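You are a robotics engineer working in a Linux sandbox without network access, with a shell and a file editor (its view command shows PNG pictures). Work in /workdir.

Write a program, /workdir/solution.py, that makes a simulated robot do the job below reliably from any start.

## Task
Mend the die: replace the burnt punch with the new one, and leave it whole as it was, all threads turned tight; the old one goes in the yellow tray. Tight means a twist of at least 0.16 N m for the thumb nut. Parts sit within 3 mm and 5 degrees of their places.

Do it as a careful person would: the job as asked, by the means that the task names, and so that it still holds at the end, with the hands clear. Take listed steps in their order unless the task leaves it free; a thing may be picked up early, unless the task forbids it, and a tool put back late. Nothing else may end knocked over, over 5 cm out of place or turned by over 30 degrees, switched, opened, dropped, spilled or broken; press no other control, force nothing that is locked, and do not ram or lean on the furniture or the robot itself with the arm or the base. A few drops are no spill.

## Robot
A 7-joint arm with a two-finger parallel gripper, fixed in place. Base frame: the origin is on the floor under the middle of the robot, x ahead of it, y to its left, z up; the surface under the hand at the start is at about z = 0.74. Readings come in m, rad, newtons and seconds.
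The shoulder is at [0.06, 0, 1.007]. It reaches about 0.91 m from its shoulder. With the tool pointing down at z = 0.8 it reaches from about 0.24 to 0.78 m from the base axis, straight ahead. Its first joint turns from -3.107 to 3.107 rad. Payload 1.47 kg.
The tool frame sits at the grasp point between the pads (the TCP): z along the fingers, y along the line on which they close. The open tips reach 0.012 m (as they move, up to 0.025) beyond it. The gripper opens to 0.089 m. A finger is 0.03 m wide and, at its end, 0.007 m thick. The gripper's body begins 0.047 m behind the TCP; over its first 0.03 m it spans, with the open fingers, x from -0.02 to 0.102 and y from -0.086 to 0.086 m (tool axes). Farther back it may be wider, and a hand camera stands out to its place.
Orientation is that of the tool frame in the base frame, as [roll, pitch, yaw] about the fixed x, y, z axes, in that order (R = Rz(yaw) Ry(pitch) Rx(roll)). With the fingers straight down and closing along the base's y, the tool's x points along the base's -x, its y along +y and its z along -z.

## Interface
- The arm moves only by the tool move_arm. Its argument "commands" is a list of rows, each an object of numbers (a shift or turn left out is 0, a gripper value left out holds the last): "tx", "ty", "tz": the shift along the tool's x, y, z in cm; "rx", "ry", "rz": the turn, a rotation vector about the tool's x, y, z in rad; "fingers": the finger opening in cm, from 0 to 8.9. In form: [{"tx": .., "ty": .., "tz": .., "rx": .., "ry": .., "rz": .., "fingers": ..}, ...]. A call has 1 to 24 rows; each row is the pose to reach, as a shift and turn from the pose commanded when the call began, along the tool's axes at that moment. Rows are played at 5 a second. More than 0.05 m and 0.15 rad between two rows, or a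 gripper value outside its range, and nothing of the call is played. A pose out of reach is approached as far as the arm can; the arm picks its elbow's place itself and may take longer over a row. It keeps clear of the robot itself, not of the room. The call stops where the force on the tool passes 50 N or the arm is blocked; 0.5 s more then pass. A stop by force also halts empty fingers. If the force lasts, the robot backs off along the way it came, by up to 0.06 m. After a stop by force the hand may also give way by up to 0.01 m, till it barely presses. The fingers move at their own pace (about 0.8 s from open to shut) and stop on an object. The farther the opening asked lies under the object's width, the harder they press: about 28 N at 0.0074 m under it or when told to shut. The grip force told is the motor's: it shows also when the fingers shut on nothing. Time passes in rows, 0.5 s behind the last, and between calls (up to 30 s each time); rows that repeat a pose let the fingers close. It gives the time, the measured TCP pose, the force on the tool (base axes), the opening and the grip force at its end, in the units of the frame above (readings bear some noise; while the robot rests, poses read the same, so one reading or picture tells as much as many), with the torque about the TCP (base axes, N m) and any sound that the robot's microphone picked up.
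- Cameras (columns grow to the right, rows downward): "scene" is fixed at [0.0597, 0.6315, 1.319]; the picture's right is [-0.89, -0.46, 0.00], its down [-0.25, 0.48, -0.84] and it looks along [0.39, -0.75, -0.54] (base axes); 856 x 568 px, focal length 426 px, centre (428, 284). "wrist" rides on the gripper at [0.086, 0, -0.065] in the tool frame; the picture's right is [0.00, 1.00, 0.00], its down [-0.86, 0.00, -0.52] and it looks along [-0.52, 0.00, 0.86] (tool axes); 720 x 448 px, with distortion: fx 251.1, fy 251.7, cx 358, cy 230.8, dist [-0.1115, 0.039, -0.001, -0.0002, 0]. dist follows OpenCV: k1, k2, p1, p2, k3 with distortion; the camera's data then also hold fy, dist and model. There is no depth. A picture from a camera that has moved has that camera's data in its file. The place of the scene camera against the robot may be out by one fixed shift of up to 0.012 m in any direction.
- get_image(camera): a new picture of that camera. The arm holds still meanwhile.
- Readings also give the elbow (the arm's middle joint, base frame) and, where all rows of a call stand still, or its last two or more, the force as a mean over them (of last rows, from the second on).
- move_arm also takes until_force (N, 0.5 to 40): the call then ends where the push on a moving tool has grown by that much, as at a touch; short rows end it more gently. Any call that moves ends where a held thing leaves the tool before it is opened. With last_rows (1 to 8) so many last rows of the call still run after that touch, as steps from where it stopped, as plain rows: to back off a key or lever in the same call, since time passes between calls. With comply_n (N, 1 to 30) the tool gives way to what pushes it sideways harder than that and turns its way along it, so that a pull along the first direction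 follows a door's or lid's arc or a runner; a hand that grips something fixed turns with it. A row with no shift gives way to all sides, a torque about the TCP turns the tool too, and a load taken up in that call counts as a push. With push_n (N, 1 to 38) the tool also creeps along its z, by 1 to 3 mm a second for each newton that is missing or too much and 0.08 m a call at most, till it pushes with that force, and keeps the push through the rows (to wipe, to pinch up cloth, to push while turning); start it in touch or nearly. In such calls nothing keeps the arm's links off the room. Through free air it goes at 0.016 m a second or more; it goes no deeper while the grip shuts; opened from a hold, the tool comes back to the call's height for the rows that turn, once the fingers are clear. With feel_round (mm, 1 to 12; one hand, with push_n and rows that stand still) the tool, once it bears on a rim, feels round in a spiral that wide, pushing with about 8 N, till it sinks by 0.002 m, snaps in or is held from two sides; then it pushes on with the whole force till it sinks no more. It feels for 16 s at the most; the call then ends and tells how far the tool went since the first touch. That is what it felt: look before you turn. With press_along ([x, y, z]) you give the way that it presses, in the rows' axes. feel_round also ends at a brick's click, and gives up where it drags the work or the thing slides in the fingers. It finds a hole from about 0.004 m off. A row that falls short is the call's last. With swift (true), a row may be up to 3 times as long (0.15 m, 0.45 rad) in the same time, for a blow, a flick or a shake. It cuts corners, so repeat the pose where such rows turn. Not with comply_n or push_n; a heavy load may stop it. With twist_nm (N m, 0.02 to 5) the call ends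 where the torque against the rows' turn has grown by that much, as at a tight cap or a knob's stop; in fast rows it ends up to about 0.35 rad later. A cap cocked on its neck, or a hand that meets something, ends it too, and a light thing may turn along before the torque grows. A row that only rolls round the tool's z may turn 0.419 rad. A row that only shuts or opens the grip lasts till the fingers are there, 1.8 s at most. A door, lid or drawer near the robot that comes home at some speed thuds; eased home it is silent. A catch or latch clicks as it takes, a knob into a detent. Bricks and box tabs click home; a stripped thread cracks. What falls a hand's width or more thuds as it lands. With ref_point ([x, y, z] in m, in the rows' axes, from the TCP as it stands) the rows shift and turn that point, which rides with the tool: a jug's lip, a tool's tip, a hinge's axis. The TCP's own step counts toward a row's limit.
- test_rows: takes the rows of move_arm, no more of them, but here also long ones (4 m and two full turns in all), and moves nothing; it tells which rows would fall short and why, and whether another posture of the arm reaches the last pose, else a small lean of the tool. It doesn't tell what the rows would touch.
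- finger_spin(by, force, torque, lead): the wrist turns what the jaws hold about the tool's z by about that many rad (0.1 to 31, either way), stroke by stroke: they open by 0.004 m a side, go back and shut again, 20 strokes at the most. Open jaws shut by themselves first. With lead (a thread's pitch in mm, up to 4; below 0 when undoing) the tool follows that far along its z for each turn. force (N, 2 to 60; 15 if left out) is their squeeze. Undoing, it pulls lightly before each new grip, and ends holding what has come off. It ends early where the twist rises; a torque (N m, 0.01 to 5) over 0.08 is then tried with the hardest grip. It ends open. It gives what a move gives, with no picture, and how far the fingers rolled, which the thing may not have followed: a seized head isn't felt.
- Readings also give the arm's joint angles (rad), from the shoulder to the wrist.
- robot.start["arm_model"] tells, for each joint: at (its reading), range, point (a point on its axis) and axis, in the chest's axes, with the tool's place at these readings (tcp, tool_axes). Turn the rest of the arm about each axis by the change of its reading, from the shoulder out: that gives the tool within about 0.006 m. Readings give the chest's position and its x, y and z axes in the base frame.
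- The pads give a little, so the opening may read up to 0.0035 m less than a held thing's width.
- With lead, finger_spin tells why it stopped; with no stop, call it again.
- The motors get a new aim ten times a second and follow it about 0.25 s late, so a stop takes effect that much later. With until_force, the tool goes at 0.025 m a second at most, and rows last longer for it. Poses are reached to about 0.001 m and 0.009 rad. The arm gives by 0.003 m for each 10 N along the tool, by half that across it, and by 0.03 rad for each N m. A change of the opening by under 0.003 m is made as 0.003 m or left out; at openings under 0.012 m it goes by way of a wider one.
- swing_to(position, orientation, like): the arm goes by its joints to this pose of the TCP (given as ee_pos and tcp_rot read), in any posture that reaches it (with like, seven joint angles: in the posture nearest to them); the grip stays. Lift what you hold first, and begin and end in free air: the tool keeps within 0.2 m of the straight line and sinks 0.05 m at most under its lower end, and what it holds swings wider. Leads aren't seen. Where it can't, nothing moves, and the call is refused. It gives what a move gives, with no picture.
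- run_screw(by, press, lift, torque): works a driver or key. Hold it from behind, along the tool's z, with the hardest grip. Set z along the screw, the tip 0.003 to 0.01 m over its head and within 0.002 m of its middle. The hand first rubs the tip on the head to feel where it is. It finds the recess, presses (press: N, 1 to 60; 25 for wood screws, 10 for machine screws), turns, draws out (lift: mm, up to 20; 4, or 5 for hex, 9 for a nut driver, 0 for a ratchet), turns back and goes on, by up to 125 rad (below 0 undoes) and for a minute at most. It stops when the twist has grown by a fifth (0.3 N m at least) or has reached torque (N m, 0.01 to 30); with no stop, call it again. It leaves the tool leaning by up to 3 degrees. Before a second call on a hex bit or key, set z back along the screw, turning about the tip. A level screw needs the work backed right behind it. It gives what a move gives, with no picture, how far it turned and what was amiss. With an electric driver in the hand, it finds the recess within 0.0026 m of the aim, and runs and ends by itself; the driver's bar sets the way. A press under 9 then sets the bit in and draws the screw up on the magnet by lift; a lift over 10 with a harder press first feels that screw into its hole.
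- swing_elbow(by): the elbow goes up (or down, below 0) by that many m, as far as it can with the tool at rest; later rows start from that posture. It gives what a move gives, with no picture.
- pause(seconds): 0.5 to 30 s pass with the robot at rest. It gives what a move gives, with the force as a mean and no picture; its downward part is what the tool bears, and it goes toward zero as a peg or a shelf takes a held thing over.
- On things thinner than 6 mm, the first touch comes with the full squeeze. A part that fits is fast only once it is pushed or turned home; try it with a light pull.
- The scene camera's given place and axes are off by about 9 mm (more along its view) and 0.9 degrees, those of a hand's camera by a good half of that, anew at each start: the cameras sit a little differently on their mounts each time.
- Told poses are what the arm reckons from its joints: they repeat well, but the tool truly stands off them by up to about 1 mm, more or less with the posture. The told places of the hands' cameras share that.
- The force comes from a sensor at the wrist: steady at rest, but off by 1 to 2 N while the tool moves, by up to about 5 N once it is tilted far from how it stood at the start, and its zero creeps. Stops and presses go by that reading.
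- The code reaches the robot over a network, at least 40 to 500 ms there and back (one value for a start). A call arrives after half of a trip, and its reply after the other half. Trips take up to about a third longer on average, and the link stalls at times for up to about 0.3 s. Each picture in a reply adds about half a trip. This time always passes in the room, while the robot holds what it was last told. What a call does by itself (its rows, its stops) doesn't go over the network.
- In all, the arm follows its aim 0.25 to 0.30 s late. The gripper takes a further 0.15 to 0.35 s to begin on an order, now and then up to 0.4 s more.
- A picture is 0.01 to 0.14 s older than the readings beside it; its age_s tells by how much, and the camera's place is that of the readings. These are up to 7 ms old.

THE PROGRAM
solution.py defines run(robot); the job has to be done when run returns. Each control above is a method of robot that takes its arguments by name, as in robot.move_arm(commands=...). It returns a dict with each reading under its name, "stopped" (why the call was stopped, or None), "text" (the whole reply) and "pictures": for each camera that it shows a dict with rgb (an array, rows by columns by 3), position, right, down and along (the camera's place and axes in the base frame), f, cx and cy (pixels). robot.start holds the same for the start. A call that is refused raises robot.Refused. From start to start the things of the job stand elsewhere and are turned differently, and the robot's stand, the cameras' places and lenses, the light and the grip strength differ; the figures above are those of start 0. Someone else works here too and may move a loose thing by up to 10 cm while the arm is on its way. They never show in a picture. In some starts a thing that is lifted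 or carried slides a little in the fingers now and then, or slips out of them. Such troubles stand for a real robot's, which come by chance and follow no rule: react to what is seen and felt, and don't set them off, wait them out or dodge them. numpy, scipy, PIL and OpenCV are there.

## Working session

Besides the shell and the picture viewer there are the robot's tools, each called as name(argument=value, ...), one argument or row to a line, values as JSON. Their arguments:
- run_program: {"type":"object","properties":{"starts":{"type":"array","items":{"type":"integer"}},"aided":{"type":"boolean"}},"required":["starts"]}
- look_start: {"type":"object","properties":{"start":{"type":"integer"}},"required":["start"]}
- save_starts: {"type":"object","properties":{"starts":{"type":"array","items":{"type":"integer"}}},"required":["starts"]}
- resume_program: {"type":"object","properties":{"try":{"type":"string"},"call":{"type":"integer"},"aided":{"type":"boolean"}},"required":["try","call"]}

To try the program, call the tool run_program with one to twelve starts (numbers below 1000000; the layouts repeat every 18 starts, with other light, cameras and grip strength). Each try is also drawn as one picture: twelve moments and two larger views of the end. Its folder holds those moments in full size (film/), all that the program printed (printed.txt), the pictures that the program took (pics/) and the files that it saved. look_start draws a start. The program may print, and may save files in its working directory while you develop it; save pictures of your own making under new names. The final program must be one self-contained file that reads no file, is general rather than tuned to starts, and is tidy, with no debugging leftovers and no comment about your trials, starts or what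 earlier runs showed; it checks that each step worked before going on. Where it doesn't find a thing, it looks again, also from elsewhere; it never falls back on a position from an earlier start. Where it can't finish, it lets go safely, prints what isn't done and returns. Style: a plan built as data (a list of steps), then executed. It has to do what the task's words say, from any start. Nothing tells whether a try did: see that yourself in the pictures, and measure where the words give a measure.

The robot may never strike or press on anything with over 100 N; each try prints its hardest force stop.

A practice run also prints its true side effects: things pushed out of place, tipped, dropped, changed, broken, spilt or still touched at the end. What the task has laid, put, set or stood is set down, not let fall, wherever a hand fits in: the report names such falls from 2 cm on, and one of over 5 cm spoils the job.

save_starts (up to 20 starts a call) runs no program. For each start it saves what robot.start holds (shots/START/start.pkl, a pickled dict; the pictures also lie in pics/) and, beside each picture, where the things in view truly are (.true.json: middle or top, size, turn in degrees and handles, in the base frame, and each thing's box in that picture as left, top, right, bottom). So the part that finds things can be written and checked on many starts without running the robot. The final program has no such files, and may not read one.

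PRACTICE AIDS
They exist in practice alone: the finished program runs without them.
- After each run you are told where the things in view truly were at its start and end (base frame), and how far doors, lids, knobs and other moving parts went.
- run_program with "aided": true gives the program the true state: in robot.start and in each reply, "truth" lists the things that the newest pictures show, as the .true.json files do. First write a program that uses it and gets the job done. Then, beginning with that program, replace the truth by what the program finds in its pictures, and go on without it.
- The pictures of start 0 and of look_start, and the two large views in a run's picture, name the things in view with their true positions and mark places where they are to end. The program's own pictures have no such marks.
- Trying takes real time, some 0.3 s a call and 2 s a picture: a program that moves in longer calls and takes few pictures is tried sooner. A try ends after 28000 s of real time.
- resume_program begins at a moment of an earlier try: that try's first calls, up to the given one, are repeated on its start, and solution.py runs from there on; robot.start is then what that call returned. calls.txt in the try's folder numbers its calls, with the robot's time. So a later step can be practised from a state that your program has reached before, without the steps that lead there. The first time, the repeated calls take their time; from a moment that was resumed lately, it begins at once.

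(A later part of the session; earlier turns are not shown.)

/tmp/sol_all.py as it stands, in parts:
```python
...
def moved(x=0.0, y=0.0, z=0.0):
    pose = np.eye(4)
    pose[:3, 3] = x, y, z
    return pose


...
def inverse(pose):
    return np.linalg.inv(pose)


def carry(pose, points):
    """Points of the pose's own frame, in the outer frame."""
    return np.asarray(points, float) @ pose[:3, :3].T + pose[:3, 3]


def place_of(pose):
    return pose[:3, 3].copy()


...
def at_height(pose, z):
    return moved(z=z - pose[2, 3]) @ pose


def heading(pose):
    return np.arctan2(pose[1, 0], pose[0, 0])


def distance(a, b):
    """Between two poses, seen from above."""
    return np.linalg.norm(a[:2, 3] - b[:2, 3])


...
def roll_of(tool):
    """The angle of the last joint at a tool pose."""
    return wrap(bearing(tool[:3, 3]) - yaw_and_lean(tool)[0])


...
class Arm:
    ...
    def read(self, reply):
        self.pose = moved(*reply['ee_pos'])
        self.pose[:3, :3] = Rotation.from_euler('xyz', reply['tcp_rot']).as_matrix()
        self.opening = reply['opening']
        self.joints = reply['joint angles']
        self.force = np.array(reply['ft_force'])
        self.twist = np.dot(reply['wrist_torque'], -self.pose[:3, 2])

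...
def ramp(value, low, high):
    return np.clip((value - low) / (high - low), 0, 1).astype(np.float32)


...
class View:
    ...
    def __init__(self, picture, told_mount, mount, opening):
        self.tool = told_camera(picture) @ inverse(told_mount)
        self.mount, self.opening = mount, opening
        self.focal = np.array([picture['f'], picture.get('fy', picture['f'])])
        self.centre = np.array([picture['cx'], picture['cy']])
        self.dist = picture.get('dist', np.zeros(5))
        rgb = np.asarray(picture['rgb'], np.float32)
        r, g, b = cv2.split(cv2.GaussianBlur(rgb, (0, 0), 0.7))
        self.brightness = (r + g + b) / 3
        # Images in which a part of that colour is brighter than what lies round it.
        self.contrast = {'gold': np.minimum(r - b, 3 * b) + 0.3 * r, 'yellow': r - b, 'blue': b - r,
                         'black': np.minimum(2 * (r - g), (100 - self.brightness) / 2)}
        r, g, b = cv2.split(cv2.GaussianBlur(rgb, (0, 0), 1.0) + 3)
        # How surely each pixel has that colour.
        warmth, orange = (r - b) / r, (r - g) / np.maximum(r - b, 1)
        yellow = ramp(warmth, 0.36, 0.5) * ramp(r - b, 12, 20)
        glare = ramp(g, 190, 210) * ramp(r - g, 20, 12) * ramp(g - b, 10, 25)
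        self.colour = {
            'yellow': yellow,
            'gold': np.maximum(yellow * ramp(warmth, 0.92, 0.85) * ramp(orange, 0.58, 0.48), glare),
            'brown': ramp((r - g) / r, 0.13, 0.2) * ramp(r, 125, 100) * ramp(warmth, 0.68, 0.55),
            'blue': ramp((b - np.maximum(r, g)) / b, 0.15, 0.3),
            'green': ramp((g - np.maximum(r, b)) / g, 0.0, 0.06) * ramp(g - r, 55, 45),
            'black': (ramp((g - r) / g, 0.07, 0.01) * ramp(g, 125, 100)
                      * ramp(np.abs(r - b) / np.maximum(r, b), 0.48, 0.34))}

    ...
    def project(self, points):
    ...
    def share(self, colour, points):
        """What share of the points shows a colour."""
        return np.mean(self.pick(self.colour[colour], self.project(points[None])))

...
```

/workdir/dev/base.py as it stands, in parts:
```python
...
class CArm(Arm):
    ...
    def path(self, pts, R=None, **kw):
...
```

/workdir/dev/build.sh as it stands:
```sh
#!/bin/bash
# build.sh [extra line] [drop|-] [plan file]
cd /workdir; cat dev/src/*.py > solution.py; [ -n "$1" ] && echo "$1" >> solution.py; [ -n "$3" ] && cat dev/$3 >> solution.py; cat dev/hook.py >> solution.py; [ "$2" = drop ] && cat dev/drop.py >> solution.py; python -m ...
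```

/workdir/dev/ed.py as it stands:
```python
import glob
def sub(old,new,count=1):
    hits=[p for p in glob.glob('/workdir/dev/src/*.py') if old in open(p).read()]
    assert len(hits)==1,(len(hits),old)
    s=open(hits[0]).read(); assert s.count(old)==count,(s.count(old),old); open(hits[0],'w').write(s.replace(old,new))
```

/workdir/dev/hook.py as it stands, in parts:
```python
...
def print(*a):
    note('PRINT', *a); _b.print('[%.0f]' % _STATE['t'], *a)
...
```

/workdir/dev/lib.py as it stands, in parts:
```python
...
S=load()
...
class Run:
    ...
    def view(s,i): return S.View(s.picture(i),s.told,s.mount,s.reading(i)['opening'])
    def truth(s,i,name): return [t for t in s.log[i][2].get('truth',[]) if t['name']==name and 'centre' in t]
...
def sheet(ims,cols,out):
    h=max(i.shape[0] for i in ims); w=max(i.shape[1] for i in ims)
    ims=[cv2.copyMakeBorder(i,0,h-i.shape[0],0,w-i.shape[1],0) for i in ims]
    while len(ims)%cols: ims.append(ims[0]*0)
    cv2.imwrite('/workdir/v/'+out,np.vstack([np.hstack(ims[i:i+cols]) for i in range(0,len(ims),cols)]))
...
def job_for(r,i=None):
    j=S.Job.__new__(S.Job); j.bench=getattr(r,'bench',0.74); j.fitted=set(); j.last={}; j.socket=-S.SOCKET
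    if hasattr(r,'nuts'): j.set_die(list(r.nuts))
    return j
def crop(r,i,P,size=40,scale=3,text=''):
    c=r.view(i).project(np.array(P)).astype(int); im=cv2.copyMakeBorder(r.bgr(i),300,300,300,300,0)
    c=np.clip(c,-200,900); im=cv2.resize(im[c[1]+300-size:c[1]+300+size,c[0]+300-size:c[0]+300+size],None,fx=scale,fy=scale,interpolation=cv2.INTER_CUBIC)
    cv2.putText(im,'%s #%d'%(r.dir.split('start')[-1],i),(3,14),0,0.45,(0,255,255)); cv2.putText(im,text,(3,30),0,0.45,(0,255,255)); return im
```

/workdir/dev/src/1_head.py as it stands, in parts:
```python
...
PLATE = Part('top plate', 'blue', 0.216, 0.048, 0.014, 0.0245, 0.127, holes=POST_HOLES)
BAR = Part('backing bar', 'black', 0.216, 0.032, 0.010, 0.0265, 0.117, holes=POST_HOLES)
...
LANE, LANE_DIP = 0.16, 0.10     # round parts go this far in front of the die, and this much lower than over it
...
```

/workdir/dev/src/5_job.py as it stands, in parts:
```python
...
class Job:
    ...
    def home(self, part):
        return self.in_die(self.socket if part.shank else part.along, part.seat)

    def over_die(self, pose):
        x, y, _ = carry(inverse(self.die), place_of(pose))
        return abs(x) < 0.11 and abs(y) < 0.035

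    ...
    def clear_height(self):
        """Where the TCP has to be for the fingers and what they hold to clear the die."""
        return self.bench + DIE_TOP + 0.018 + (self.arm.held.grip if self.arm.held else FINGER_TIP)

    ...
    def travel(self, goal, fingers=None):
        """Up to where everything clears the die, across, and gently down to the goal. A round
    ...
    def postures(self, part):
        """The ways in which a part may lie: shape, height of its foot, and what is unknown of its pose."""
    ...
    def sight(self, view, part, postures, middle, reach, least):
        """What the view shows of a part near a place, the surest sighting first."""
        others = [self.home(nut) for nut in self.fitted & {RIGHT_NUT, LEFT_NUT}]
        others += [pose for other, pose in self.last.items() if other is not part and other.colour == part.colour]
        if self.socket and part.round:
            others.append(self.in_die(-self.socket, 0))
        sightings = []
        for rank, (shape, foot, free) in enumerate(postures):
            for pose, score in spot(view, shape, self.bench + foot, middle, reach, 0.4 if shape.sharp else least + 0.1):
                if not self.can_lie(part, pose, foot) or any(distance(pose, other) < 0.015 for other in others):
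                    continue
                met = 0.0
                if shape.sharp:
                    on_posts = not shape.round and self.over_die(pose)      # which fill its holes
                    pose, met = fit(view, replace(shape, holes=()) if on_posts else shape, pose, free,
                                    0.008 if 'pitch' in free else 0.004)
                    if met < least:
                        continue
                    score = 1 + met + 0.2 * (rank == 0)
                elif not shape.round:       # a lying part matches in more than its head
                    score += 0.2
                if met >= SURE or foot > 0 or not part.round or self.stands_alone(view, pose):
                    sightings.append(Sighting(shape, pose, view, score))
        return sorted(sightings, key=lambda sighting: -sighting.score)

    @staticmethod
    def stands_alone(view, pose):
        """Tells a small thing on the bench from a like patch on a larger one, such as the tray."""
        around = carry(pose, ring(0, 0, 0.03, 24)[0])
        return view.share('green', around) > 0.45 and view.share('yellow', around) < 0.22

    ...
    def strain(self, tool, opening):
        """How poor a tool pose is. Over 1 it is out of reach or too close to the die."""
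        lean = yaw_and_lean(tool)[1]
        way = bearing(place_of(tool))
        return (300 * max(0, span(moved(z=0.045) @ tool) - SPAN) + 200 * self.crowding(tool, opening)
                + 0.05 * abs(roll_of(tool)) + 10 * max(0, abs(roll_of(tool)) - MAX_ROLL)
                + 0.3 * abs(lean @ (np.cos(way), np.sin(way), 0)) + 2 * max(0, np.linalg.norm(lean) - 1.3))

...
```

run_program(
  starts=[3,6,8,10,14,16],
  aided=true,
)

```text
start 3: the program ran to its end; ended at 1224 s after 541 calls; force stops 0; side effects: new punch was dropped, not set down; backing bar was dropped, not set down; die top was dropped, not set down; picture: runs/031_start3/film.png
truly, at the start (base frame, m): flange pilot middle [0.66, 0.19, 0.775], turned -90.0 degrees; punch plate middle [0.66, 0.19, 0.832], turned -90.0 degrees; black backing bar middle [0.66, 0.19, 0.862], turned -90.0 degrees; blue top plate middle [0.66, 0.19, 0.874], turned -90.0 degrees; silver punch middle [0.66, 0.236, 0.828], turned -90.0 degrees; new punch middle [0.539, -0.019, 0.769], turned -37.0 degrees; die anvil middle [0.66, 0.236, 0.771], turned -90.0 degrees; die spring middle [0.66, 0.278, 0.797], turned -90.0 degrees; die anvil middle [0.66, 0.144, 0.771], turned -90.0 degrees; die spring middle [0.66, 0.102, 0.797], turned -90.0 degrees; thumb nut middle [0.66, 0.278, 0.891], turned -90.0 degrees; thumb nut middle [0.66, 0.102, 0.891], turned -90.0 degrees; burnt punch middle [0.66, 0.144, 0.828], turned -90.0 degrees; yellow tray top [0.598, 0.428, 0.744], turned -97.0 degrees; tape measure middle [0.46, -0.03, 0.773], turned -91.0 degrees
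truly, at the end (base frame, m): flange pilot middle [0.66, 0.19, 0.775], turned -90.0 degrees; punch plate middle [0.66, 0.19, 0.832], turned -90.0 degrees; black backing bar middle [0.661, 0.191, 0.862], turned -90.0 degrees; blue top plate middle [0.66, 0.19, 0.874], turned -90.0 degrees; die spring middle [0.66, 0.278, 0.797], turned -90.0 degrees; die spring middle [0.66, 0.102, 0.797], turned -90.0 degrees; thumb nut middle [0.66, 0.278, 0.891], turned -96.0 degrees; thumb nut middle [0.66, 0.102, 0.891], turned -41.0 degrees; burnt punch middle [0.6, 0.427, 0.773], turned -64.0 degrees; yellow tray top [0.598, 0.428, 0.744], turned -97.0 degrees; yellow tray middle [0.598, 0.428, 0.757], turned -97.0 degrees; leaflet middle [0.904, 0.294, 0.873], turned -91.0 degrees
[342] take off the top plate: the top plate slipped out of the fingers
[414] take off the backing bar: the backing bar slipped out of the fingers
[532] put the burnt punch in the tray: the burnt punch slipped out of the fingers
[631] put the new punch in: the new punch slipped out of the fingers
[792] put the top plate back: the top plate slipped out of the fingers
[1222] The die is mended.

start 6: the program ran to its end; ended at 1129 s after 504 calls; force stops 0; side effects: none; picture: runs/031_start6/film.png
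truly, at the start (base frame, m): flange pilot middle [0.601, -0.403, 0.775], turned -135.0 degrees; punch plate middle [0.601, -0.403, 0.832], turned -135.0 degrees; black backing bar middle [0.601, -0.403, 0.862], turned -135.0 degrees; blue top plate middle [0.601, -0.403, 0.874], turned -135.0 degrees; silver punch middle [0.633, -0.371, 0.828], turned -135.0 degrees; new punch middle [0.471, -0.408, 0.769], turned 11.0 degrees; die anvil middle [0.633, -0.371, 0.771], turned -135.0 degrees; die spring middle [0.663, -0.341, 0.797], turned -135.0 degrees; die anvil middle [0.568, -0.436, 0.771], turned -135.0 degrees; die spring middle [0.539, -0.465, 0.797], turned -135.0 degrees; thumb nut middle [0.663, -0.341, 0.891], turned -135.0 degrees; thumb nut middle [0.539, -0.465, 0.891], turned -135.0 degrees; burnt punch middle [0.568, -0.436, 0.828], turned -135.0 degrees; yellow tray top [0.827, -0.279, 0.744], turned -137.0 degrees; tape measure middle [0.304, -0.417, 0.773], turned -136.0 degrees
truly, at the end (base frame, m): flange pilot middle [0.601, -0.403, 0.775], turned -135.0 degrees; punch plate middle [0.601, -0.403, 0.832], turned -135.0 degrees; black backing bar middle [0.601, -0.404, 0.862], turned -135.0 degrees; blue top plate middle [0.601, -0.404, 0.874], turned -135.0 degrees; silver punch middle [0.634, -0.371, 0.828], turned -135.0 degrees; new punch middle [0.569, -0.436, 0.828], turned -74.0 degrees; die anvil middle [0.633, -0.371, 0.771], turned -135.0 degrees; die spring middle [0.663, -0.341, 0.797], turned -135.0 degrees; die anvil middle [0.568, -0.436, 0.771], turned -135.0 degrees; die spring middle [0.539, -0.465, 0.797], turned -135.0 degrees; thumb nut middle [0.663, -0.341, 0.891], turned 166.0 degrees; thumb nut middle [0.539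, -0.465, 0.891], turned -178.0 degrees; burnt punch middle [0.82, -0.271, 0.773], turned -51.0 degrees; yellow tray top [0.827, -0.279, 0.744], turned -137.0 degrees; yellow tray middle [0.827, -0.279, 0.757], turned -137.0 degrees; leaflet middle [0.847, -0.542, 0.873], turned -135.0 degrees
[371] take off the backing bar: the backing bar slipped out of the fingers
[403] take off the backing bar: the backing bar slipped out of the fingers
[482] put the burnt punch in the tray: the burnt punch slipped out of the fingers
[576] put the new punch in: the new punch slipped out of the fingers
[737] put the top plate back: the top plate slipped out of the fingers
[1127] The die is mended.

start 8: the program ran to its end; ended at 1287 s after 550 calls; force stops 0; side effects: die top was dropped, not set down; new punch was dropped, not set down; backing bar was dropped, not set down; picture: runs/031_start8/film.png
truly, at the start (base frame, m): flange pilot middle [0.495, -0.368, 0.775], turned -135.0 degrees; punch plate middle [0.495, -0.368, 0.832], turned -135.0 degrees; black backing bar middle [0.495, -0.368, 0.862], turned -135.0 degrees; blue top plate middle [0.495, -0.368, 0.874], turned -135.0 degrees; silver punch middle [0.527, -0.335, 0.828], turned -135.0 degrees; die anvil middle [0.527, -0.335, 0.771], turned -135.0 degrees; die spring middle [0.557, -0.306, 0.797], turned -135.0 degrees; die anvil middle [0.462, -0.4, 0.771], turned -135.0 degrees; die spring middle [0.433, -0.43, 0.797], turned -135.0 degrees; thumb nut middle [0.557, -0.306, 0.891], turned -135.0 degrees; thumb nut middle [0.433, -0.43, 0.891], turned -135.0 degrees; burnt punch middle [0.462, -0.4, 0.828], turned -135.0 degrees; yellow tray top [0.68, -0.202, 0.744],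 turned -151.0 degrees
truly, at the end (base frame, m): punch plate middle [0.495, -0.368, 0.832], turned -135.0 degrees; black backing bar middle [0.496, -0.367, 0.862], turned -135.0 degrees; blue top plate middle [0.496, -0.368, 0.874], turned -135.0 degrees; die spring middle [0.557, -0.306, 0.797], turned -135.0 degrees; thumb nut middle [0.557, -0.306, 0.891], turned -149.0 degrees; thumb nut middle [0.433, -0.43, 0.891], turned -74.0 degrees; burnt punch middle [0.679, -0.203, 0.773], turned -113.0 degrees; yellow tray middle [0.68, -0.202, 0.757], turned -151.0 degrees
[356] take off the top plate: the top plate slipped out of the fingers
[426] take off the backing bar: the backing bar slipped out of the fingers
[550] put the burnt punch in the tray: the burnt punch slipped out of the fingers
[588] put the new punch in: the new punch slipped out of the fingers
[870] put the top plate back: the top plate slipped out of the fingers
[1284] The die is mended.

start 10: the program ran to its end; ended at 1420 s after 586 calls; force stops 0; side effects: worn punch was dropped, not set down; new punch was dropped, not set down; backing bar was dropped, not set down; die top was dropped, not set down; picture: runs/031_start10/film.png
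truly, at the start (base frame, m): flange pilot middle [0.71, 0.14, 0.775], turned -90.0 degrees; punch plate middle [0.71, 0.14, 0.832], turned -90.0 degrees; black backing bar middle [0.71, 0.14, 0.862], turned -90.0 degrees; blue top plate middle [0.71, 0.14, 0.874], turned -90.0 degrees; silver punch middle [0.71, 0.186, 0.828], turned -90.0 degrees; new punch middle [0.78, -0.094, 0.769], turned -168.0 degrees; die anvil middle [0.71, 0.186, 0.771], turned -90.0 degrees; die spring middle [0.71, 0.228, 0.797], turned -90.0 degrees; die anvil middle [0.71, 0.094, 0.771], turned -90.0 degrees; die spring middle [0.71, 0.052, 0.797], turned -90.0 degrees; thumb nut middle [0.71, 0.228, 0.891], turned -90.0 degrees; thumb nut middle [0.71, 0.052, 0.891], turned -90.0 degrees; burnt punch middle [0.71, 0.094, 0.828], turned -90.0 degrees; yellow tray top [0.702, 0.407, 0.744], turned -62.0 degrees; tape measure middle [0.51, -0.08, 0.773], turned -91.0 degrees; green solenoid valve middle [0.64, -0.275, 0.765], turned -88.0 degrees
truly, at the end (base frame, m): flange pilot middle [0.71, 0.14, 0.775], turned -90.0 degrees; punch plate middle [0.709, 0.139, 0.832], turned -90.0 degrees; black backing bar middle [0.71, 0.141, 0.862], turned -90.0 degrees; blue top plate middle [0.71, 0.14, 0.874], turned -90.0 degrees; silver punch middle [0.71, 0.186, 0.828], turned -92.0 degrees; new punch middle [0.71, 0.093, 0.828], turned 48.0 degrees; die anvil middle [0.71, 0.186, 0.771], turned -90.0 degrees; die spring middle [0.71, 0.228, 0.797], turned -90.0 degrees; die anvil middle [0.71, 0.094, 0.771], turned -90.0 degrees; die spring middle [0.71, 0.052, 0.797], turned -90.0 degrees; thumb nut middle [0.71, 0.228, 0.891], turned -114.0 degrees; thumb nut middle [0.71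, 0.052, 0.891], turned -178.0 degrees; burnt punch middle [0.697, 0.445, 0.754], turned -177.0 degrees; yellow tray top [0.7, 0.409, 0.744], turned -61.0 degrees; yellow tray middle [0.7, 0.409, 0.757], turned -61.0 degrees; leaflet middle [0.941, 0.181, 0.873], turned -96.0 degrees
[363] take off the top plate: the top plate slipped out of the fingers
[435] take off the backing bar: the backing bar slipped out of the fingers
[521] put the burnt punch in the tray: the burnt punch slipped out of the fingers
[562] put the new punch in: the new punch slipped out of the fingers
[694] put the new punch in: the new punch slipped out of the fingers
[855] put the backing bar back: the backing bar slipped out of the fingers
[944] put the top plate back: the top plate is not where it was
[987] put the top plate back: the top plate slipped out of the fingers
[1418] The die is mended.

start 14: the program ran to its end; ended at 1365 s after 576 calls; force stops 0; side effects: backing bar was dropped, not set down; die top was dropped, not set down; new punch was dropped, not set down; picture: runs/031_start14/film.png
truly, at the start (base frame, m): flange pilot middle [0.601, -0.403, 0.775], turned -135.0 degrees; punch plate middle [0.601, -0.403, 0.832], turned -135.0 degrees; black backing bar middle [0.601, -0.403, 0.862], turned -135.0 degrees; blue top plate middle [0.601, -0.403, 0.874], turned -135.0 degrees; silver punch middle [0.633, -0.371, 0.828], turned -135.0 degrees; new punch middle [0.495, -0.576, 0.769], turned -31.0 degrees; die anvil middle [0.633, -0.371, 0.771], turned -135.0 degrees; die spring middle [0.663, -0.341, 0.797], turned -135.0 degrees; die anvil middle [0.568, -0.436, 0.771], turned -135.0 degrees; die spring middle [0.539, -0.465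, 0.797], turned -135.0 degrees; thumb nut middle [0.663, -0.341, 0.891], turned -135.0 degrees; thumb nut middle [0.539, -0.465, 0.891], turned -135.0 degrees; burnt punch middle [0.568, -0.436, 0.828], turned -135.0 degrees; yellow tray top [0.797, -0.203, 0.744], turned -132.0 degrees; tape measure middle [0.304, -0.417, 0.773], turned -136.0 degrees
truly, at the end (base frame, m): flange pilot middle [0.601, -0.403, 0.775], turned -135.0 degrees; punch plate middle [0.601, -0.403, 0.832], turned -135.0 degrees; black backing bar middle [0.601, -0.403, 0.862], turned -135.0 degrees; blue top plate middle [0.601, -0.404, 0.874], turned -135.0 degrees; silver punch middle [0.634, -0.371, 0.828], turned -135.0 degrees; new punch middle [0.569, -0.436, 0.828], turned 141.0 degrees; die anvil middle [0.633, -0.371, 0.771], turned -135.0 degrees; die spring middle [0.663, -0.341, 0.797], turned -135.0 degrees; die anvil middle [0.568, -0.436, 0.771], turned -135.0 degrees; die spring middle [0.539, -0.465, 0.797], turned -135.0 degrees; thumb nut middle [0.663, -0.341, 0.891], turned -149.0 degrees; thumb nut middle [0.539, -0.465, 0.891], turned -74.0 degrees; burnt punch middle [0.789, -0.196, 0.773], turned 165.0 degrees; yellow tray top [0.797, -0.203, 0.744], turned -132.0 degrees; yellow tray middle [0.797, -0.203, 0.757], turned -132.0 degrees; leaflet middle [0.855, -0.501, 0.873], turned -135.0 degrees
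[351] take off the top plate: the top plate slipped out of the fingers
[377] take off the top plate: the top plate is not where it was
[457] take off the backing bar: the backing bar slipped out of the fingers
[580] put the burnt punch in the tray: the burnt punch slipped out of the fingers
[622] put the new punch in: the new punch slipped out of the fingers
[952] put the top plate back: the top plate slipped out of the fingers
[1362] The die is mended.

start 16: the program ran to its end; ended at 1279 s after 479 calls; force stops 0; side effects: worn punch was dropped, not set down; picture: runs/031_start16/film.png
truly, at the start (base frame, m): flange pilot middle [0.601, -0.332, 0.775], turned -135.0 degrees; punch plate middle [0.601, -0.332, 0.832], turned -135.0 degrees; black backing bar middle [0.601, -0.332, 0.862], turned -135.0 degrees; blue top plate middle [0.601, -0.332, 0.874], turned -135.0 degrees; silver punch middle [0.634, -0.3, 0.828], turned -135.0 degrees; die anvil middle [0.634, -0.3, 0.771], turned -135.0 degrees; die spring middle [0.663, -0.27, 0.797], turned -135.0 degrees; die anvil middle [0.568, -0.365, 0.771], turned -135.0 degrees; die spring middle [0.539, -0.395, 0.797], turned -135.0 degrees; thumb nut middle [0.663, -0.27, 0.891], turned -135.0 degrees; thumb nut middle [0.539, -0.395, 0.891], turned -135.0 degrees; burnt punch middle [0.568, -0.365, 0.828], turned -135.0 degrees; yellow tray top [0.748, -0.127, 0.744], turned -130.0 degrees; tape measure middle [0.304, -0.346, 0.773], turned -136.0 degrees; green solenoid valve middle [0.258, -0.576, 0.765], turned -133.0 degrees
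truly, at the end (base frame, m): flange pilot middle [0.601, -0.332, 0.775], turned -135.0 degrees; punch plate middle [0.601, -0.333, 0.832], turned -135.0 degrees; black backing bar middle [0.502, -0.234, 0.745], turned -135.0 degrees; blue top plate middle [0.439, -0.17, 0.747], turned -135.0 degrees; silver punch middle [0.634, -0.3, 0.828], turned -135.0 degrees; new punch middle [0.617, -0.41, 0.769], turned 1.0 degrees; die anvil middle [0.634, -0.3, 0.771], turned -135.0 degrees; die spring middle [0.663, -0.27, 0.797], turned -135.0 degrees; die anvil middle [0.568, -0.365, 0.771], turned -135.0 degrees; die spring middle [0.539, -0.395, 0.797], turned -135.0 degrees; thumb nut middle [0.604, -0.086, 0.749], turned 80.0 degrees; thumb nut middle [0.658, -0.036, 0.749], turned 89.0 degrees; burnt punch middle [0.63, -0.167, 0.75], turned -14.0 degrees; yellow tray top [0.751, -0.127, 0.744], turned -130.0 degrees; yellow tray middle [0.751, -0.127, 0.757], turned -130.0 degrees
[358] take off the top plate: the top plate slipped out of the fingers
[440] take off the backing bar: the backing bar slipped out of the fingers
[526] put the burnt punch in the tray: the burnt punch slipped out of the fingers
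[686] put the burnt punch in the tray: the burnt punch is not where it was
[731] put the burnt punch in the tray: the burnt punch is not where it was
[895] put the burnt punch in the tray: the burnt punch is not where it was
[1126] put the burnt punch in the tray: the fingers did not close on the burnt punch
[1162] put the burnt punch in the tray: the burnt punch is not where it was
[1202] put the burnt punch in the tray: the burnt punch is not where it was
[1275] put the burnt punch in the tray: the fingers met something on their way down
[1275] Not done: put the burnt punch in the tray; put the new punch in; put the backing bar back; put the top plate back; start the left thumb nut; turn the left thumb nut tight; start the right thumb nut; turn the right thumb nut tight; see that the burnt punch is still in the tray.
```

```bash
cd /workdir/dev; sed -n '/DROPPED burnt/,$p' ../runs/031_start16/notes.txt | grep -v "sight.*-> \[\]\|yellow tray\|in_tray"| cut -c1-200 | head -50
```

```text
[ 526 #232] DROPPED burnt punch die frame [0.081 0.018 0.246] opening 0.0
[ 526 #232] PRINT put the burnt punch in the tray: the burnt punch slipped out of the fingers
[ 530 #234]       TRUE ['burnt punch [0.151 0.079 0.01 ] tilt 84']
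[ 535 #238]    sight burnt punch -> [<burnt punch(side) [ 0.6456 -0.1877  0.7401]/[   0.    0. -100.] 0.81>, <burnt punch [ 0.6531 -0.1682  0.7401]/[0. 0. 0.] 0.74>] 
[ 557 #248]    sight burnt punch -> [<burnt punch(side) [ 0.6456 -0.1892  0.7401]/[   0.    0. -100.] 0.85>, <burnt punch [ 0.6544 -0.1629  0.7401]/[0. 0. 0.] 0.73>] 
[ 580 #253]    sight burnt punch -> [<burnt punch(side) [ 0.647  -0.1915  0.7401]/[   0.    0. -100.] 0.82>, <burnt punch [ 0.6505 -0.1635  0.7401]/[0. 0. 0.] 0.73>] 
[ 603 #257]    sight burnt punch -> [<burnt punch(side) [ 0.5624 -0.4178  0.8391]/[   0.    0. -136.] 0.91>, <burnt punch(side) [ 0.5939 -0.3863  0.8391]/[ 0.  0. 44.] 0.89>] 
[ 633 #267]    sight burnt punch -> [<burnt punch(side) [ 0.6481 -0.185   0.7401]/[  0.   0. -96.] 0.91>, <burnt punch(side) [ 0.6901 -0.29    0.8391]/[ 0.  0. 44.] 0.80>] 
[ 661 #277]    sight burnt punch -> [<burnt punch(side) [ 0.6471 -0.1877  0.7401]/[  0.   0. -96.] 0.82>, <burnt punch [ 0.6531 -0.1682  0.7401]/[0. 0. 0.] 0.73>] 
[ 668 #279]    sight burnt punch -> [<burnt punch(side) [ 0.6456 -0.1892  0.7401]/[   0.    0. -100.] 0.81>] 
[ 668 #279]    find burnt punch -> <burnt punch(side) [ 0.6456 -0.1892  0.7401]/[   0.    0. -100.] 0.81> 
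[ 668 #279]    best_hold <burnt punch(side) [ 0.6456 -0.1892  0.7401]/[   0.    0. -100.] 0.81> -> [ 0.6456 -0.1892  0.7666]/[180.   0.  80.] 
[ 686 #285] PRINT put the burnt punch in the tray: the burnt punch is not where it was
[ 699 #292]    sight burnt punch -> [<burnt punch(side) [ 0.6456 -0.1892  0.7401]/[   0.    0. -100.] 0.82>] 
[ 706 #294]    sight burnt punch -> [<burnt punch [ 0.6546 -0.1577  0.7401]/[0. 0. 0.] 0.75>] 
[ 706 #294]    find burnt punch -> <burnt punch [ 0.6546 -0.1577  0.7401]/[0. 0. 0.] 0.75> 
[ 706 #294]    best_hold <burnt punch [ 0.6546 -0.1577  0.7401]/[0. 0. 0.] 0.75> -> [ 0.6546 -0.1577  0.8081]/[180.   0.  75.] 
[ 731 #297] PRINT put the burnt punch in the tray: the burnt punch is not where it was
[ 743 #304]    sight burnt punch -> [<burnt punch(side) [ 0.6456 -0.1907  0.7401]/[   0.    0. -100.] 0.79>] 
[ 759 #310]    sight burnt punch -> [<burnt punch(side) [ 0.6511 -0.1927  0.7401]/[  0.   0. -96.] 0.76>] 
[ 786 #315]    sight burnt punch -> [<burnt punch(side) [ 0.647  -0.1915  0.7401]/[   0.    0. -100.] 0.84>, <burnt punch [ 0.6522 -0.1653  0.7401]/[0. 0. 0.] 0.78>] 
[ 820 #324]    sight burnt punch -> [<burnt punch(side) [ 0.6464 -0.1833  0.7401]/[   0.    0. -100.] 0.92>, <burnt punch(side) [ 0.5624 -0.4178  0.8391]/[   0.    0. -136.] 0.90>] 
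[ 844 #334]    sight burnt punch -> [<burnt punch(side) [ 0.6481 -0.192   0.7401]/[  0.   0. -96.] 0.84>, <burnt punch(side) [ 0.6936 -0.2865  0.8391]/[ 0.  0. 44.] 0.78>] 
[ 867 #344]    sight burnt punch -> [<burnt punch(side) [ 0.6456 -0.1907  0.7401]/[   0.    0. -100.] 0.80>] 
[ 876 #348]    sight burnt punch -> [<burnt punch [ 0.6561 -0.1532  0.7401]/[0. 0. 0.] 0.63>] 
[ 876 #348]    find burnt punch -> <burnt punch [ 0.6561 -0.1532  0.7401]/[0. 0. 0.] 0.63> 
[ 876 #348]    best_hold <burnt punch [ 0.6561 -0.1532  0.7401]/[0. 0. 0.] 0.63> -> [ 0.6561 -0.1532  0.8081]/[180.   0.  15.] 
[ 895 #351] PRINT put the burnt punch in the tray: the burnt punch is not where it was
[ 905 #358]    sight burnt punch -> [<burnt punch(side) [ 0.6456 -0.1907  0.7401]/[   0.    0. -100.] 0.76>] 
[ 922 #364]    sight burnt punch -> [<burnt punch(side) [ 0.6456 -0.1917  0.7401]/[   0.    0. -100.] 0.77>] 
[ 949 #369]    sight burnt punch -> [<burnt punch(side) [ 0.647  -0.1915  0.7401]/[   0.    0. -100.] 0.83>, <burnt punch [ 0.6522 -0.1635  0.7401]/[0. 0. 0.] 0.78>] 
[ 984 #378]    sight burnt punch -> [<burnt punch(side) [ 0.5939 -0.3863  0.8391]/[ 0.  0. 44.] 0.89>, <burnt punch(side) [ 0.5624 -0.4178  0.8391]/[   0.    0. -136.] 0.88>] 
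[1013 #388]    sight burnt punch -> [<burnt punch(side) [ 0.6481 -0.185   0.7401]/[  0.   0. -96.] 0.94>, <burnt punch(side) [ 0.6936 -0.2865  0.8391]/[ 0.  0. 44.] 0.77>] 
[1042 #398]    sight burnt punch -> [<burnt punch(side) [ 0.6456 -0.1907  0.7401]/[   0.    0. -100.] 0.77>] 
[1058 #404]    sight burnt punch -> [<burnt punch(side) [ 0.6456 -0.1917  0.7401]/[   0.    0. -100.] 0.79>] 
[1086 #409]    sight burnt punch -> [<burnt punch(side) [ 0.647  -0.1915  0.7401]/[   0.    0. -100.] 0.82>, <burnt punch [ 0.6522 -0.1653  0.7401]/[0. 0. 0.] 0.73>] 
[1097 #411]    unwind -> None [-0.28  0.75 -0.03  0.74  0.02  1.59  2.06]
[1103 #414]    sight burnt punch -> [<burnt punch(side) [ 0.6462 -0.1893  0.7401]/[   0.    0. -100.] 0.83>] 
[1103 #414]    find burnt punch -> <burnt punch(side) [ 0.6462 -0.1893  0.7401]/[   0.    0. -100.] 0.83> 
[1103 #414]    best_hold <burnt punch(side) [ 0.6462 -0.1893  0.7401]/[   0.    0. -100.] 0.83> -> [ 0.648  -0.1793  0.7697]/[-180.   -34.4 -100. ] 
[1126 #422] PRINT put the burnt punch in the tray: the fingers did not close on the burnt punch
[1132 #425]       TRUE ['burnt punch [0.149 0.082 0.01 ] tilt 84']
[1137 #429]    sight burnt punch -> [<burnt punch(side) [ 0.6507 -0.1488  0.7401]/[ 0.  0. 80.] 0.91>, <burnt punch(side) [ 0.6432 -0.1893  0.7401]/[   0.    0. -100.] 0.81>] 
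[1144 #431]    sight burnt punch -> [<burnt punch [ 0.6507 -0.1563  0.7401]/[0. 0. 0.] 0.75>] 
[1144 #431]    find burnt punch -> <burnt punch [ 0.6507 -0.1563  0.7401]/[0. 0. 0.] 0.75> 
[1144 #431]    best_hold <burnt punch [ 0.6507 -0.1563  0.7401]/[0. 0. 0.] 0.75> -> [ 0.6507 -0.1563  0.8081]/[-180.    0. -150.] 
[1162 #435] PRINT put the burnt punch in the tray: the burnt punch is not where it was
[1175 #443]    sight burnt punch -> [<burnt punch(side) [ 0.6492 -0.1488  0.7401]/[ 0.  0. 84.] 0.89>, <burnt punch(side) [ 0.6432 -0.1893  0.7401]/[  0.   0. -96.] 0.78>] 
[1189 #449]    sight burnt punch -> [<burnt punch [ 0.6507 -0.1563  0.7401]/[0. 0. 0.] 0.76>] 
[1189 #449]    find burnt punch -> <burnt punch [ 0.6507 -0.1563  0.7401]/[0. 0. 0.] 0.76> 
```

```bash
cd /workdir/dev; cat > t.py <<'E'
from lib import *
r=Run('031_start16'); ims=[]
P=(0.649,-0.168,0.75)
for n in (238,240,279,283,285,294):
    i=n-1
    while r.log[i][0]!='get_image': i+=1
    v=r.view(i); im=crop(r,i,P,50,3); ims.append(im)
    c=v.project(np.array(P)).astype(int); b=cv2.copyMakeBorder(v.colour['brown'],300,300,300,300,0)[c[1]+250:c[1]+350,c[0]+250:c[0]+350]
    ims.append(cv2.cvtColor(cv2.resize((b*255).astype(np.uint8),None,fx=3,fy=3),cv2.COLOR_GRAY2BGR))
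    print(i,r.truth(i,'burnt punch')[:1] and {k:r.truth(i,'burnt punch')[0][k] for k in('centre',)})
sheet(ims,4,'p.png')
E
python t.py
```

```text
237 {'centre': [0.652, -0.17, 0.75]}
239 {'centre': [0.652, -0.17, 0.75]}
278 {'centre': [0.652, -0.17, 0.75]}
284 {'centre': [0.652, -0.17, 0.75]}
284 {'centre': [0.652, -0.17, 0.75]}
293 {'centre': [0.652, -0.17, 0.75]}
```

View /workdir/v/p.png

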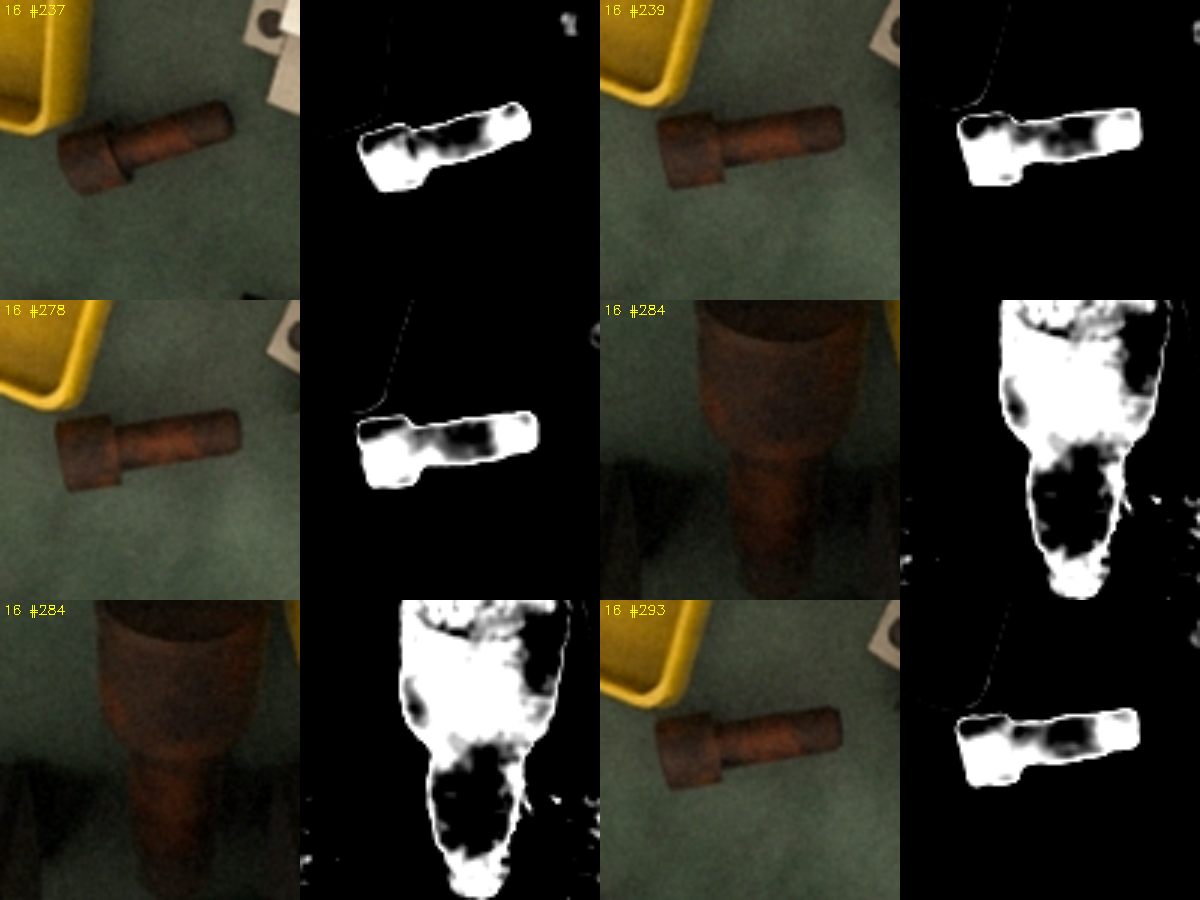

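```bash
cd /workdir/dev; cat > e8.py <<'E'
from ed import sub
sub("""            'brown': ramp((r - g) / r, 0.13, 0.2) * ramp(r, 125, 100) * ramp(warmth, 0.68, 0.55),""",
"""            'brown': (ramp((r - g) / r, 0.13, 0.2) * ramp(r, 125, 100)
                      * np.maximum(ramp(warmth, 0.68, 0.55), ramp(orange, 0.5, 0.62))),""")
sub("self.stands_alone(view, pose):","self.stands_alone(view, shape, pose):")
sub("def stands_alone(view, pose):","def stands_alone(view, shape, pose):")
sub("return view.share('green', around) > 0.45 and view.share('yellow', around) < 0.22",
    "return view.share('green', around) > 0.45 and (shape.colour != 'gold' or view.share('yellow', around) < 0.22)")
E
python e8.py; cat > t.py <<'E'
from lib import *
import re
# all pictures in which the burnt punch lies or stands on the bench: what does sight say?
for d in sorted(glob.glob('/workdir/runs/0[23]*')):
    if not os.path.exists(d+'/notes.txt'): continue
    txt=open(d+'/notes.txt').read()
    if 'burnt punch slipped' not in txt or 'calib [' not in txt: continue
    r=Run(os.path.basename(d)); j=job_for(r); j.last[S.OLD_PUNCH]=np.eye(4); out=[]
    for n in re.findall(r'#(\d+)\] +find burnt punch',txt)[:3]:
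        i=int(n)-1
        t=r.truth(i,'burnt punch')
        if not t or r.log[i][0]!='get_image': continue
        c=np.array(t[0]['centre']); v=r.view(i)
        ss=j.sight(v,S.OLD_PUNCH,j.postures(S.OLD_PUNCH),c,0.05,0.6)
        def mid(s): return S.carry(s.pose,(0,0,0) if s.shape.round else (-0.02,0,0))
        out.append('tilt %s: '%t[0].get('tilt')+' ; '.join('%s err %.1f yaw %.0f s %.2f'%('up' if s.shape.round else 'lying',1000*np.linalg.norm(mid(s)[:2]-c[:2]),np.degrees(S.heading(s.pose)),s.score) for s in ss[:2]))
    print(os.path.basename(d),*out,sep='\n    ')
E
python t.py
```

```text
024_start1
024_start12
024_start13
    tilt 84: lying err 1.8 yaw 124 s 1.19 ; lying err 3.0 yaw -56 s 1.00
    tilt 84: lying err 1.0 yaw 120 s 1.20 ; lying err 2.4 yaw -60 s 1.01
024_start17
024_start5
    tilt 0: up err 1.5 yaw 0 s 0.97
024_start7
025_start10
025_start12
    tilt 0: up err 0.0 yaw 0 s 0.98 ; up err 0.0 yaw 0 s 0.74
025_start14
    tilt 0: up err 0.0 yaw 0 s 0.99 ; up err 1.5 yaw 0 s 0.75
025_start5
    tilt 105: lying err 1.3 yaw -64 s 1.05 ; up err 21.6 yaw 0 s 0.79
    tilt 103: lying err 0.8 yaw -60 s 1.04 ; up err 19.6 yaw 0 s 0.83
    tilt 103: lying err 0.8 yaw -60 s 1.03 ; up err 19.6 yaw 0 s 0.81
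025_start7
027_start1
    tilt 0: up err 0.0 yaw 0 s 1.00 ; up err 0.0 yaw 0 s 0.81
027_start16
    tilt 0: up err 1.5 yaw 0 s 1.00 ; up err 1.5 yaw 0 s 0.80
027_start4
027_start6
    tilt 83: lying err 1.0 yaw 44 s 1.20 ; lying err 2.4 yaw -136 s 1.00
031_start10
031_start14
031_start16
    tilt 84: lying err 2.8 yaw 80 s 1.15 ; lying err 2.0 yaw -100 s 1.04
    tilt 84: lying err 2.8 yaw 80 s 1.15 ; lying err 2.0 yaw -100 s 1.03
    tilt 84: lying err 1.3 yaw 84 s 1.15 ; lying err 1.0 yaw -100 s 1.02
031_start3
031_start6
    tilt 0: up err 0.0 yaw 0 s 1.00 ; up err 2.1 yaw 0 s 0.80
031_start8
```

```bash
cd /workdir; cat dev/src/*.py > /tmp/all.py; python - <<'E'
import ast,re,collections
src=open('/tmp/all.py').read(); t=ast.parse(src)
defs=[]
for n in ast.walk(t):
    if isinstance(n,(ast.FunctionDef,ast.ClassDef)): defs.append(n.name)
for n in t.body:
    if isinstance(n,ast.Assign):
        for x in ast.walk(n.targets[0]):
            if isinstance(x,ast.Name): defs.append(x.id)
for n in ast.walk(t):
    if isinstance(n,ast.Attribute) and isinstance(n.ctx,ast.Store): defs.append(n.attr)
for d in sorted(set(defs)):
    if len(re.findall(r'\b'+d+r'\b',src))<2: print('unused',d)
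for f in ast.walk(t):
    if isinstance(f,ast.FunctionDef):
        st=collections.Counter(); ld=collections.Counter()
        for x in ast.walk(f):
            if isinstance(x,ast.Name): (st if isinstance(x.ctx,ast.Store) else ld)[x.id]+=1
        for a in f.args.args: st[a.arg]+=1
        for k in st:
            if not ld[k] and k not in('_','self'): print('unused local',f.name,k)
for i,l in enumerate(src.split('\n'),1):
    if len(l)>120: print(i,len(l),l.strip()[:90])
print(len(src.split('\n')))
E
python -m pyflakes /tmp/all.py 2>&1 | head
```

```text
unused run
230 123 points += [(0.045 * np.cos(a), 0.06 * np.sin(a), z) for a in np.arange(12) * np.pi / 6 for
660 123 return [at_height(moved(*((LANE - ahead) * self.die[:3, 1])) @ tool, clear - LANE_DIP), at
756 124 tops = {nut: carry(self.home(nut), (*shift, nut.height)) for nut, shift in zip(nuts, (valu
846 123 (-0.08, 0.03, along), (0.08, 0.03, along + np.pi), (0, 0.14, None), (-0.12, -0.08, None), 
896 122 places = carry(self.die, [(x, y, 0) for x in np.arange(-0.24, 0.32, 0.01) for y in np.aran
918 124 boxes += [(0, layer.length / 2, layer.width / 2, layer.seat + layer.height) for layer in s
1090 121 + 0.1 * abs(roll_of(goal @ inverse(self.in_hand)) - roll_of(arm.aim)) + 10 * distance(goal
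1173 123 for x, y in ((0, 0), (-0.025, 0), (0.025, 0), (0, -0.012), (0, 0.012)) for turn in np.aran
1319
python3.13: No module named pyflakes
```

```bash
cd /workdir/dev; cat > e9.py <<'E'
from ed import sub
sub("""    points += [(0.045 * np.cos(a), 0.06 * np.sin(a), z) for a in np.arange(12) * np.pi / 6 for z in (-0.077, -0.12, -0.17)]
""","""    points += [(0.045 * np.cos(a), 0.06 * np.sin(a), z)
               for a in np.arange(12) * np.pi / 6 for z in (-0.077, -0.12, -0.17)]
""")
sub("""        clear, ahead = self.clear_height(), carry(inverse(self.die), place_of(tool))[1]
        if self.over_die(tool):
            return [at_height(moved(*((LANE - ahead) * self.die[:3, 1])) @ tool, clear - LANE_DIP), at_height(tool, clear)]
        return [at_height(tool, clear - LANE_DIP)] if ahead > LANE - 0.03 else None
""","""        ahead = carry(inverse(self.die), place_of(tool))[1]
        high, low = (at_height(tool, self.clear_height() - dip) for dip in (0, LANE_DIP))
        if self.over_die(tool):
            return [moved(*((LANE - ahead) * self.die[:3, 1])) @ low, high]
        return [low] if ahead > LANE - 0.03 else None
""")
sub("""            tops = {nut: carry(self.home(nut), (*shift, nut.height)) for nut, shift in zip(nuts, (values[6:8], values[8:]))}
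""","""            tops = {nut: carry(self.home(nut), (*shift, nut.height))
                    for nut, shift in zip(nuts, (values[6:8], values[8:]))}
""")
sub("""        return views + [(carry(self.die, (x, y, 0)), 0.31, yaw) for x, y, yaw in (
            (-0.08, 0.03, along), (0.08, 0.03, along + np.pi), (0, 0.14, None), (-0.12, -0.08, None), (0.12, -0.08, None))]
""","""        round_die = ((-0.08, 0.03, along), (0.08, 0.03, along + np.pi), (0, 0.14, None),
                     (-0.12, -0.08, None), (0.12, -0.08, None))
        return views + [(carry(self.die, (x, y, 0)), 0.31, yaw) for x, y, yaw in round_die]
""")
sub("""        places = carry(self.die, [(x, y, 0) for x in np.arange(-0.24, 0.32, 0.01) for y in np.arange(0.135, 0.34, 0.005)])
""","""        places = carry(self.die, [(x, y, 0) for x in np.arange(-0.24, 0.32, 0.01)
                                  for y in np.arange(0.135, 0.34, 0.005)])
""")
sub("""        boxes += [(0, layer.length / 2, layer.width / 2, layer.seat + layer.height) for layer in self.fitted & {BAR, PLATE}]
""","""        boxes += [(0, layer.length / 2, layer.width / 2, layer.seat + layer.height)
                  for layer in self.fitted & {BAR, PLATE}]
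""")
sub("""        goal = min(goals, key=lambda goal: self.strain(goal @ inverse(self.in_hand), arm.held.width + 0.014)
                   + 0.1 * abs(roll_of(goal @ inverse(self.in_hand)) - roll_of(arm.aim)) + 10 * distance(goal, goals[0]))
        self.travel(moved(z=above + 0.012) @ goal @ inverse(self.in_hand))
        return goal @ inverse(self.in_hand)
""","""
        def effort(goal):
            tool = goal @ inverse(self.in_hand)
            return (self.strain(tool, arm.held.width + 0.014) + 0.1 * abs(roll_of(tool) - roll_of(arm.aim))
                    + 10 * distance(goal, goals[0]))

        tool = min(goals, key=effort) @ inverse(self.in_hand)
        self.travel(moved(z=above + 0.012) @ tool)
        return tool
""")
sub("""                 for x, y in ((0, 0), (-0.025, 0), (0.025, 0), (0, -0.012), (0, 0.012)) for turn in np.arange(-4, 5) * 0.3]
""","""                 for x, y in ((0, 0), (-0.025, 0), (0.025, 0), (0, -0.012), (0, 0.012))
                 for turn in np.arange(-4, 5) * 0.3]
""")
E
python e9.py; grep -h HEARD ../runs/02[4-9]*/notes.txt ../runs/03*/notes.txt | sed 's/.*HEARD//' | sort | uniq -c | sort -rn | head; grep -h "roll 0.12" ../runs/029_start0/notes.txt; ./build.sh "DROP_SEED=9; DROP_ROWS=(10,26); DROP_CHANCE={'bar':0.5,'plate':0.5,'punch':1.0,'nut':0.6}" drop
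```

```text
     57  ['heard: thud']
      1  ['heard: thud, thud, thud, thud']
      1  ['heard: thud, thud']
[ 765 #351]      roll 0.12 False twist 0.22 j7 -0.71
[ 767 #352]      roll 0.12 False twist 0.29 j7 -0.607
[ 928 #419]      roll 0.12 False twist 0.18 j7 -0.805
[ 929 #420]      roll 0.12 False twist 0.24 j7 -0.688
[ 930 #421]      roll 0.12 False twist 0.30 j7 -0.578
1458 solution.py
```

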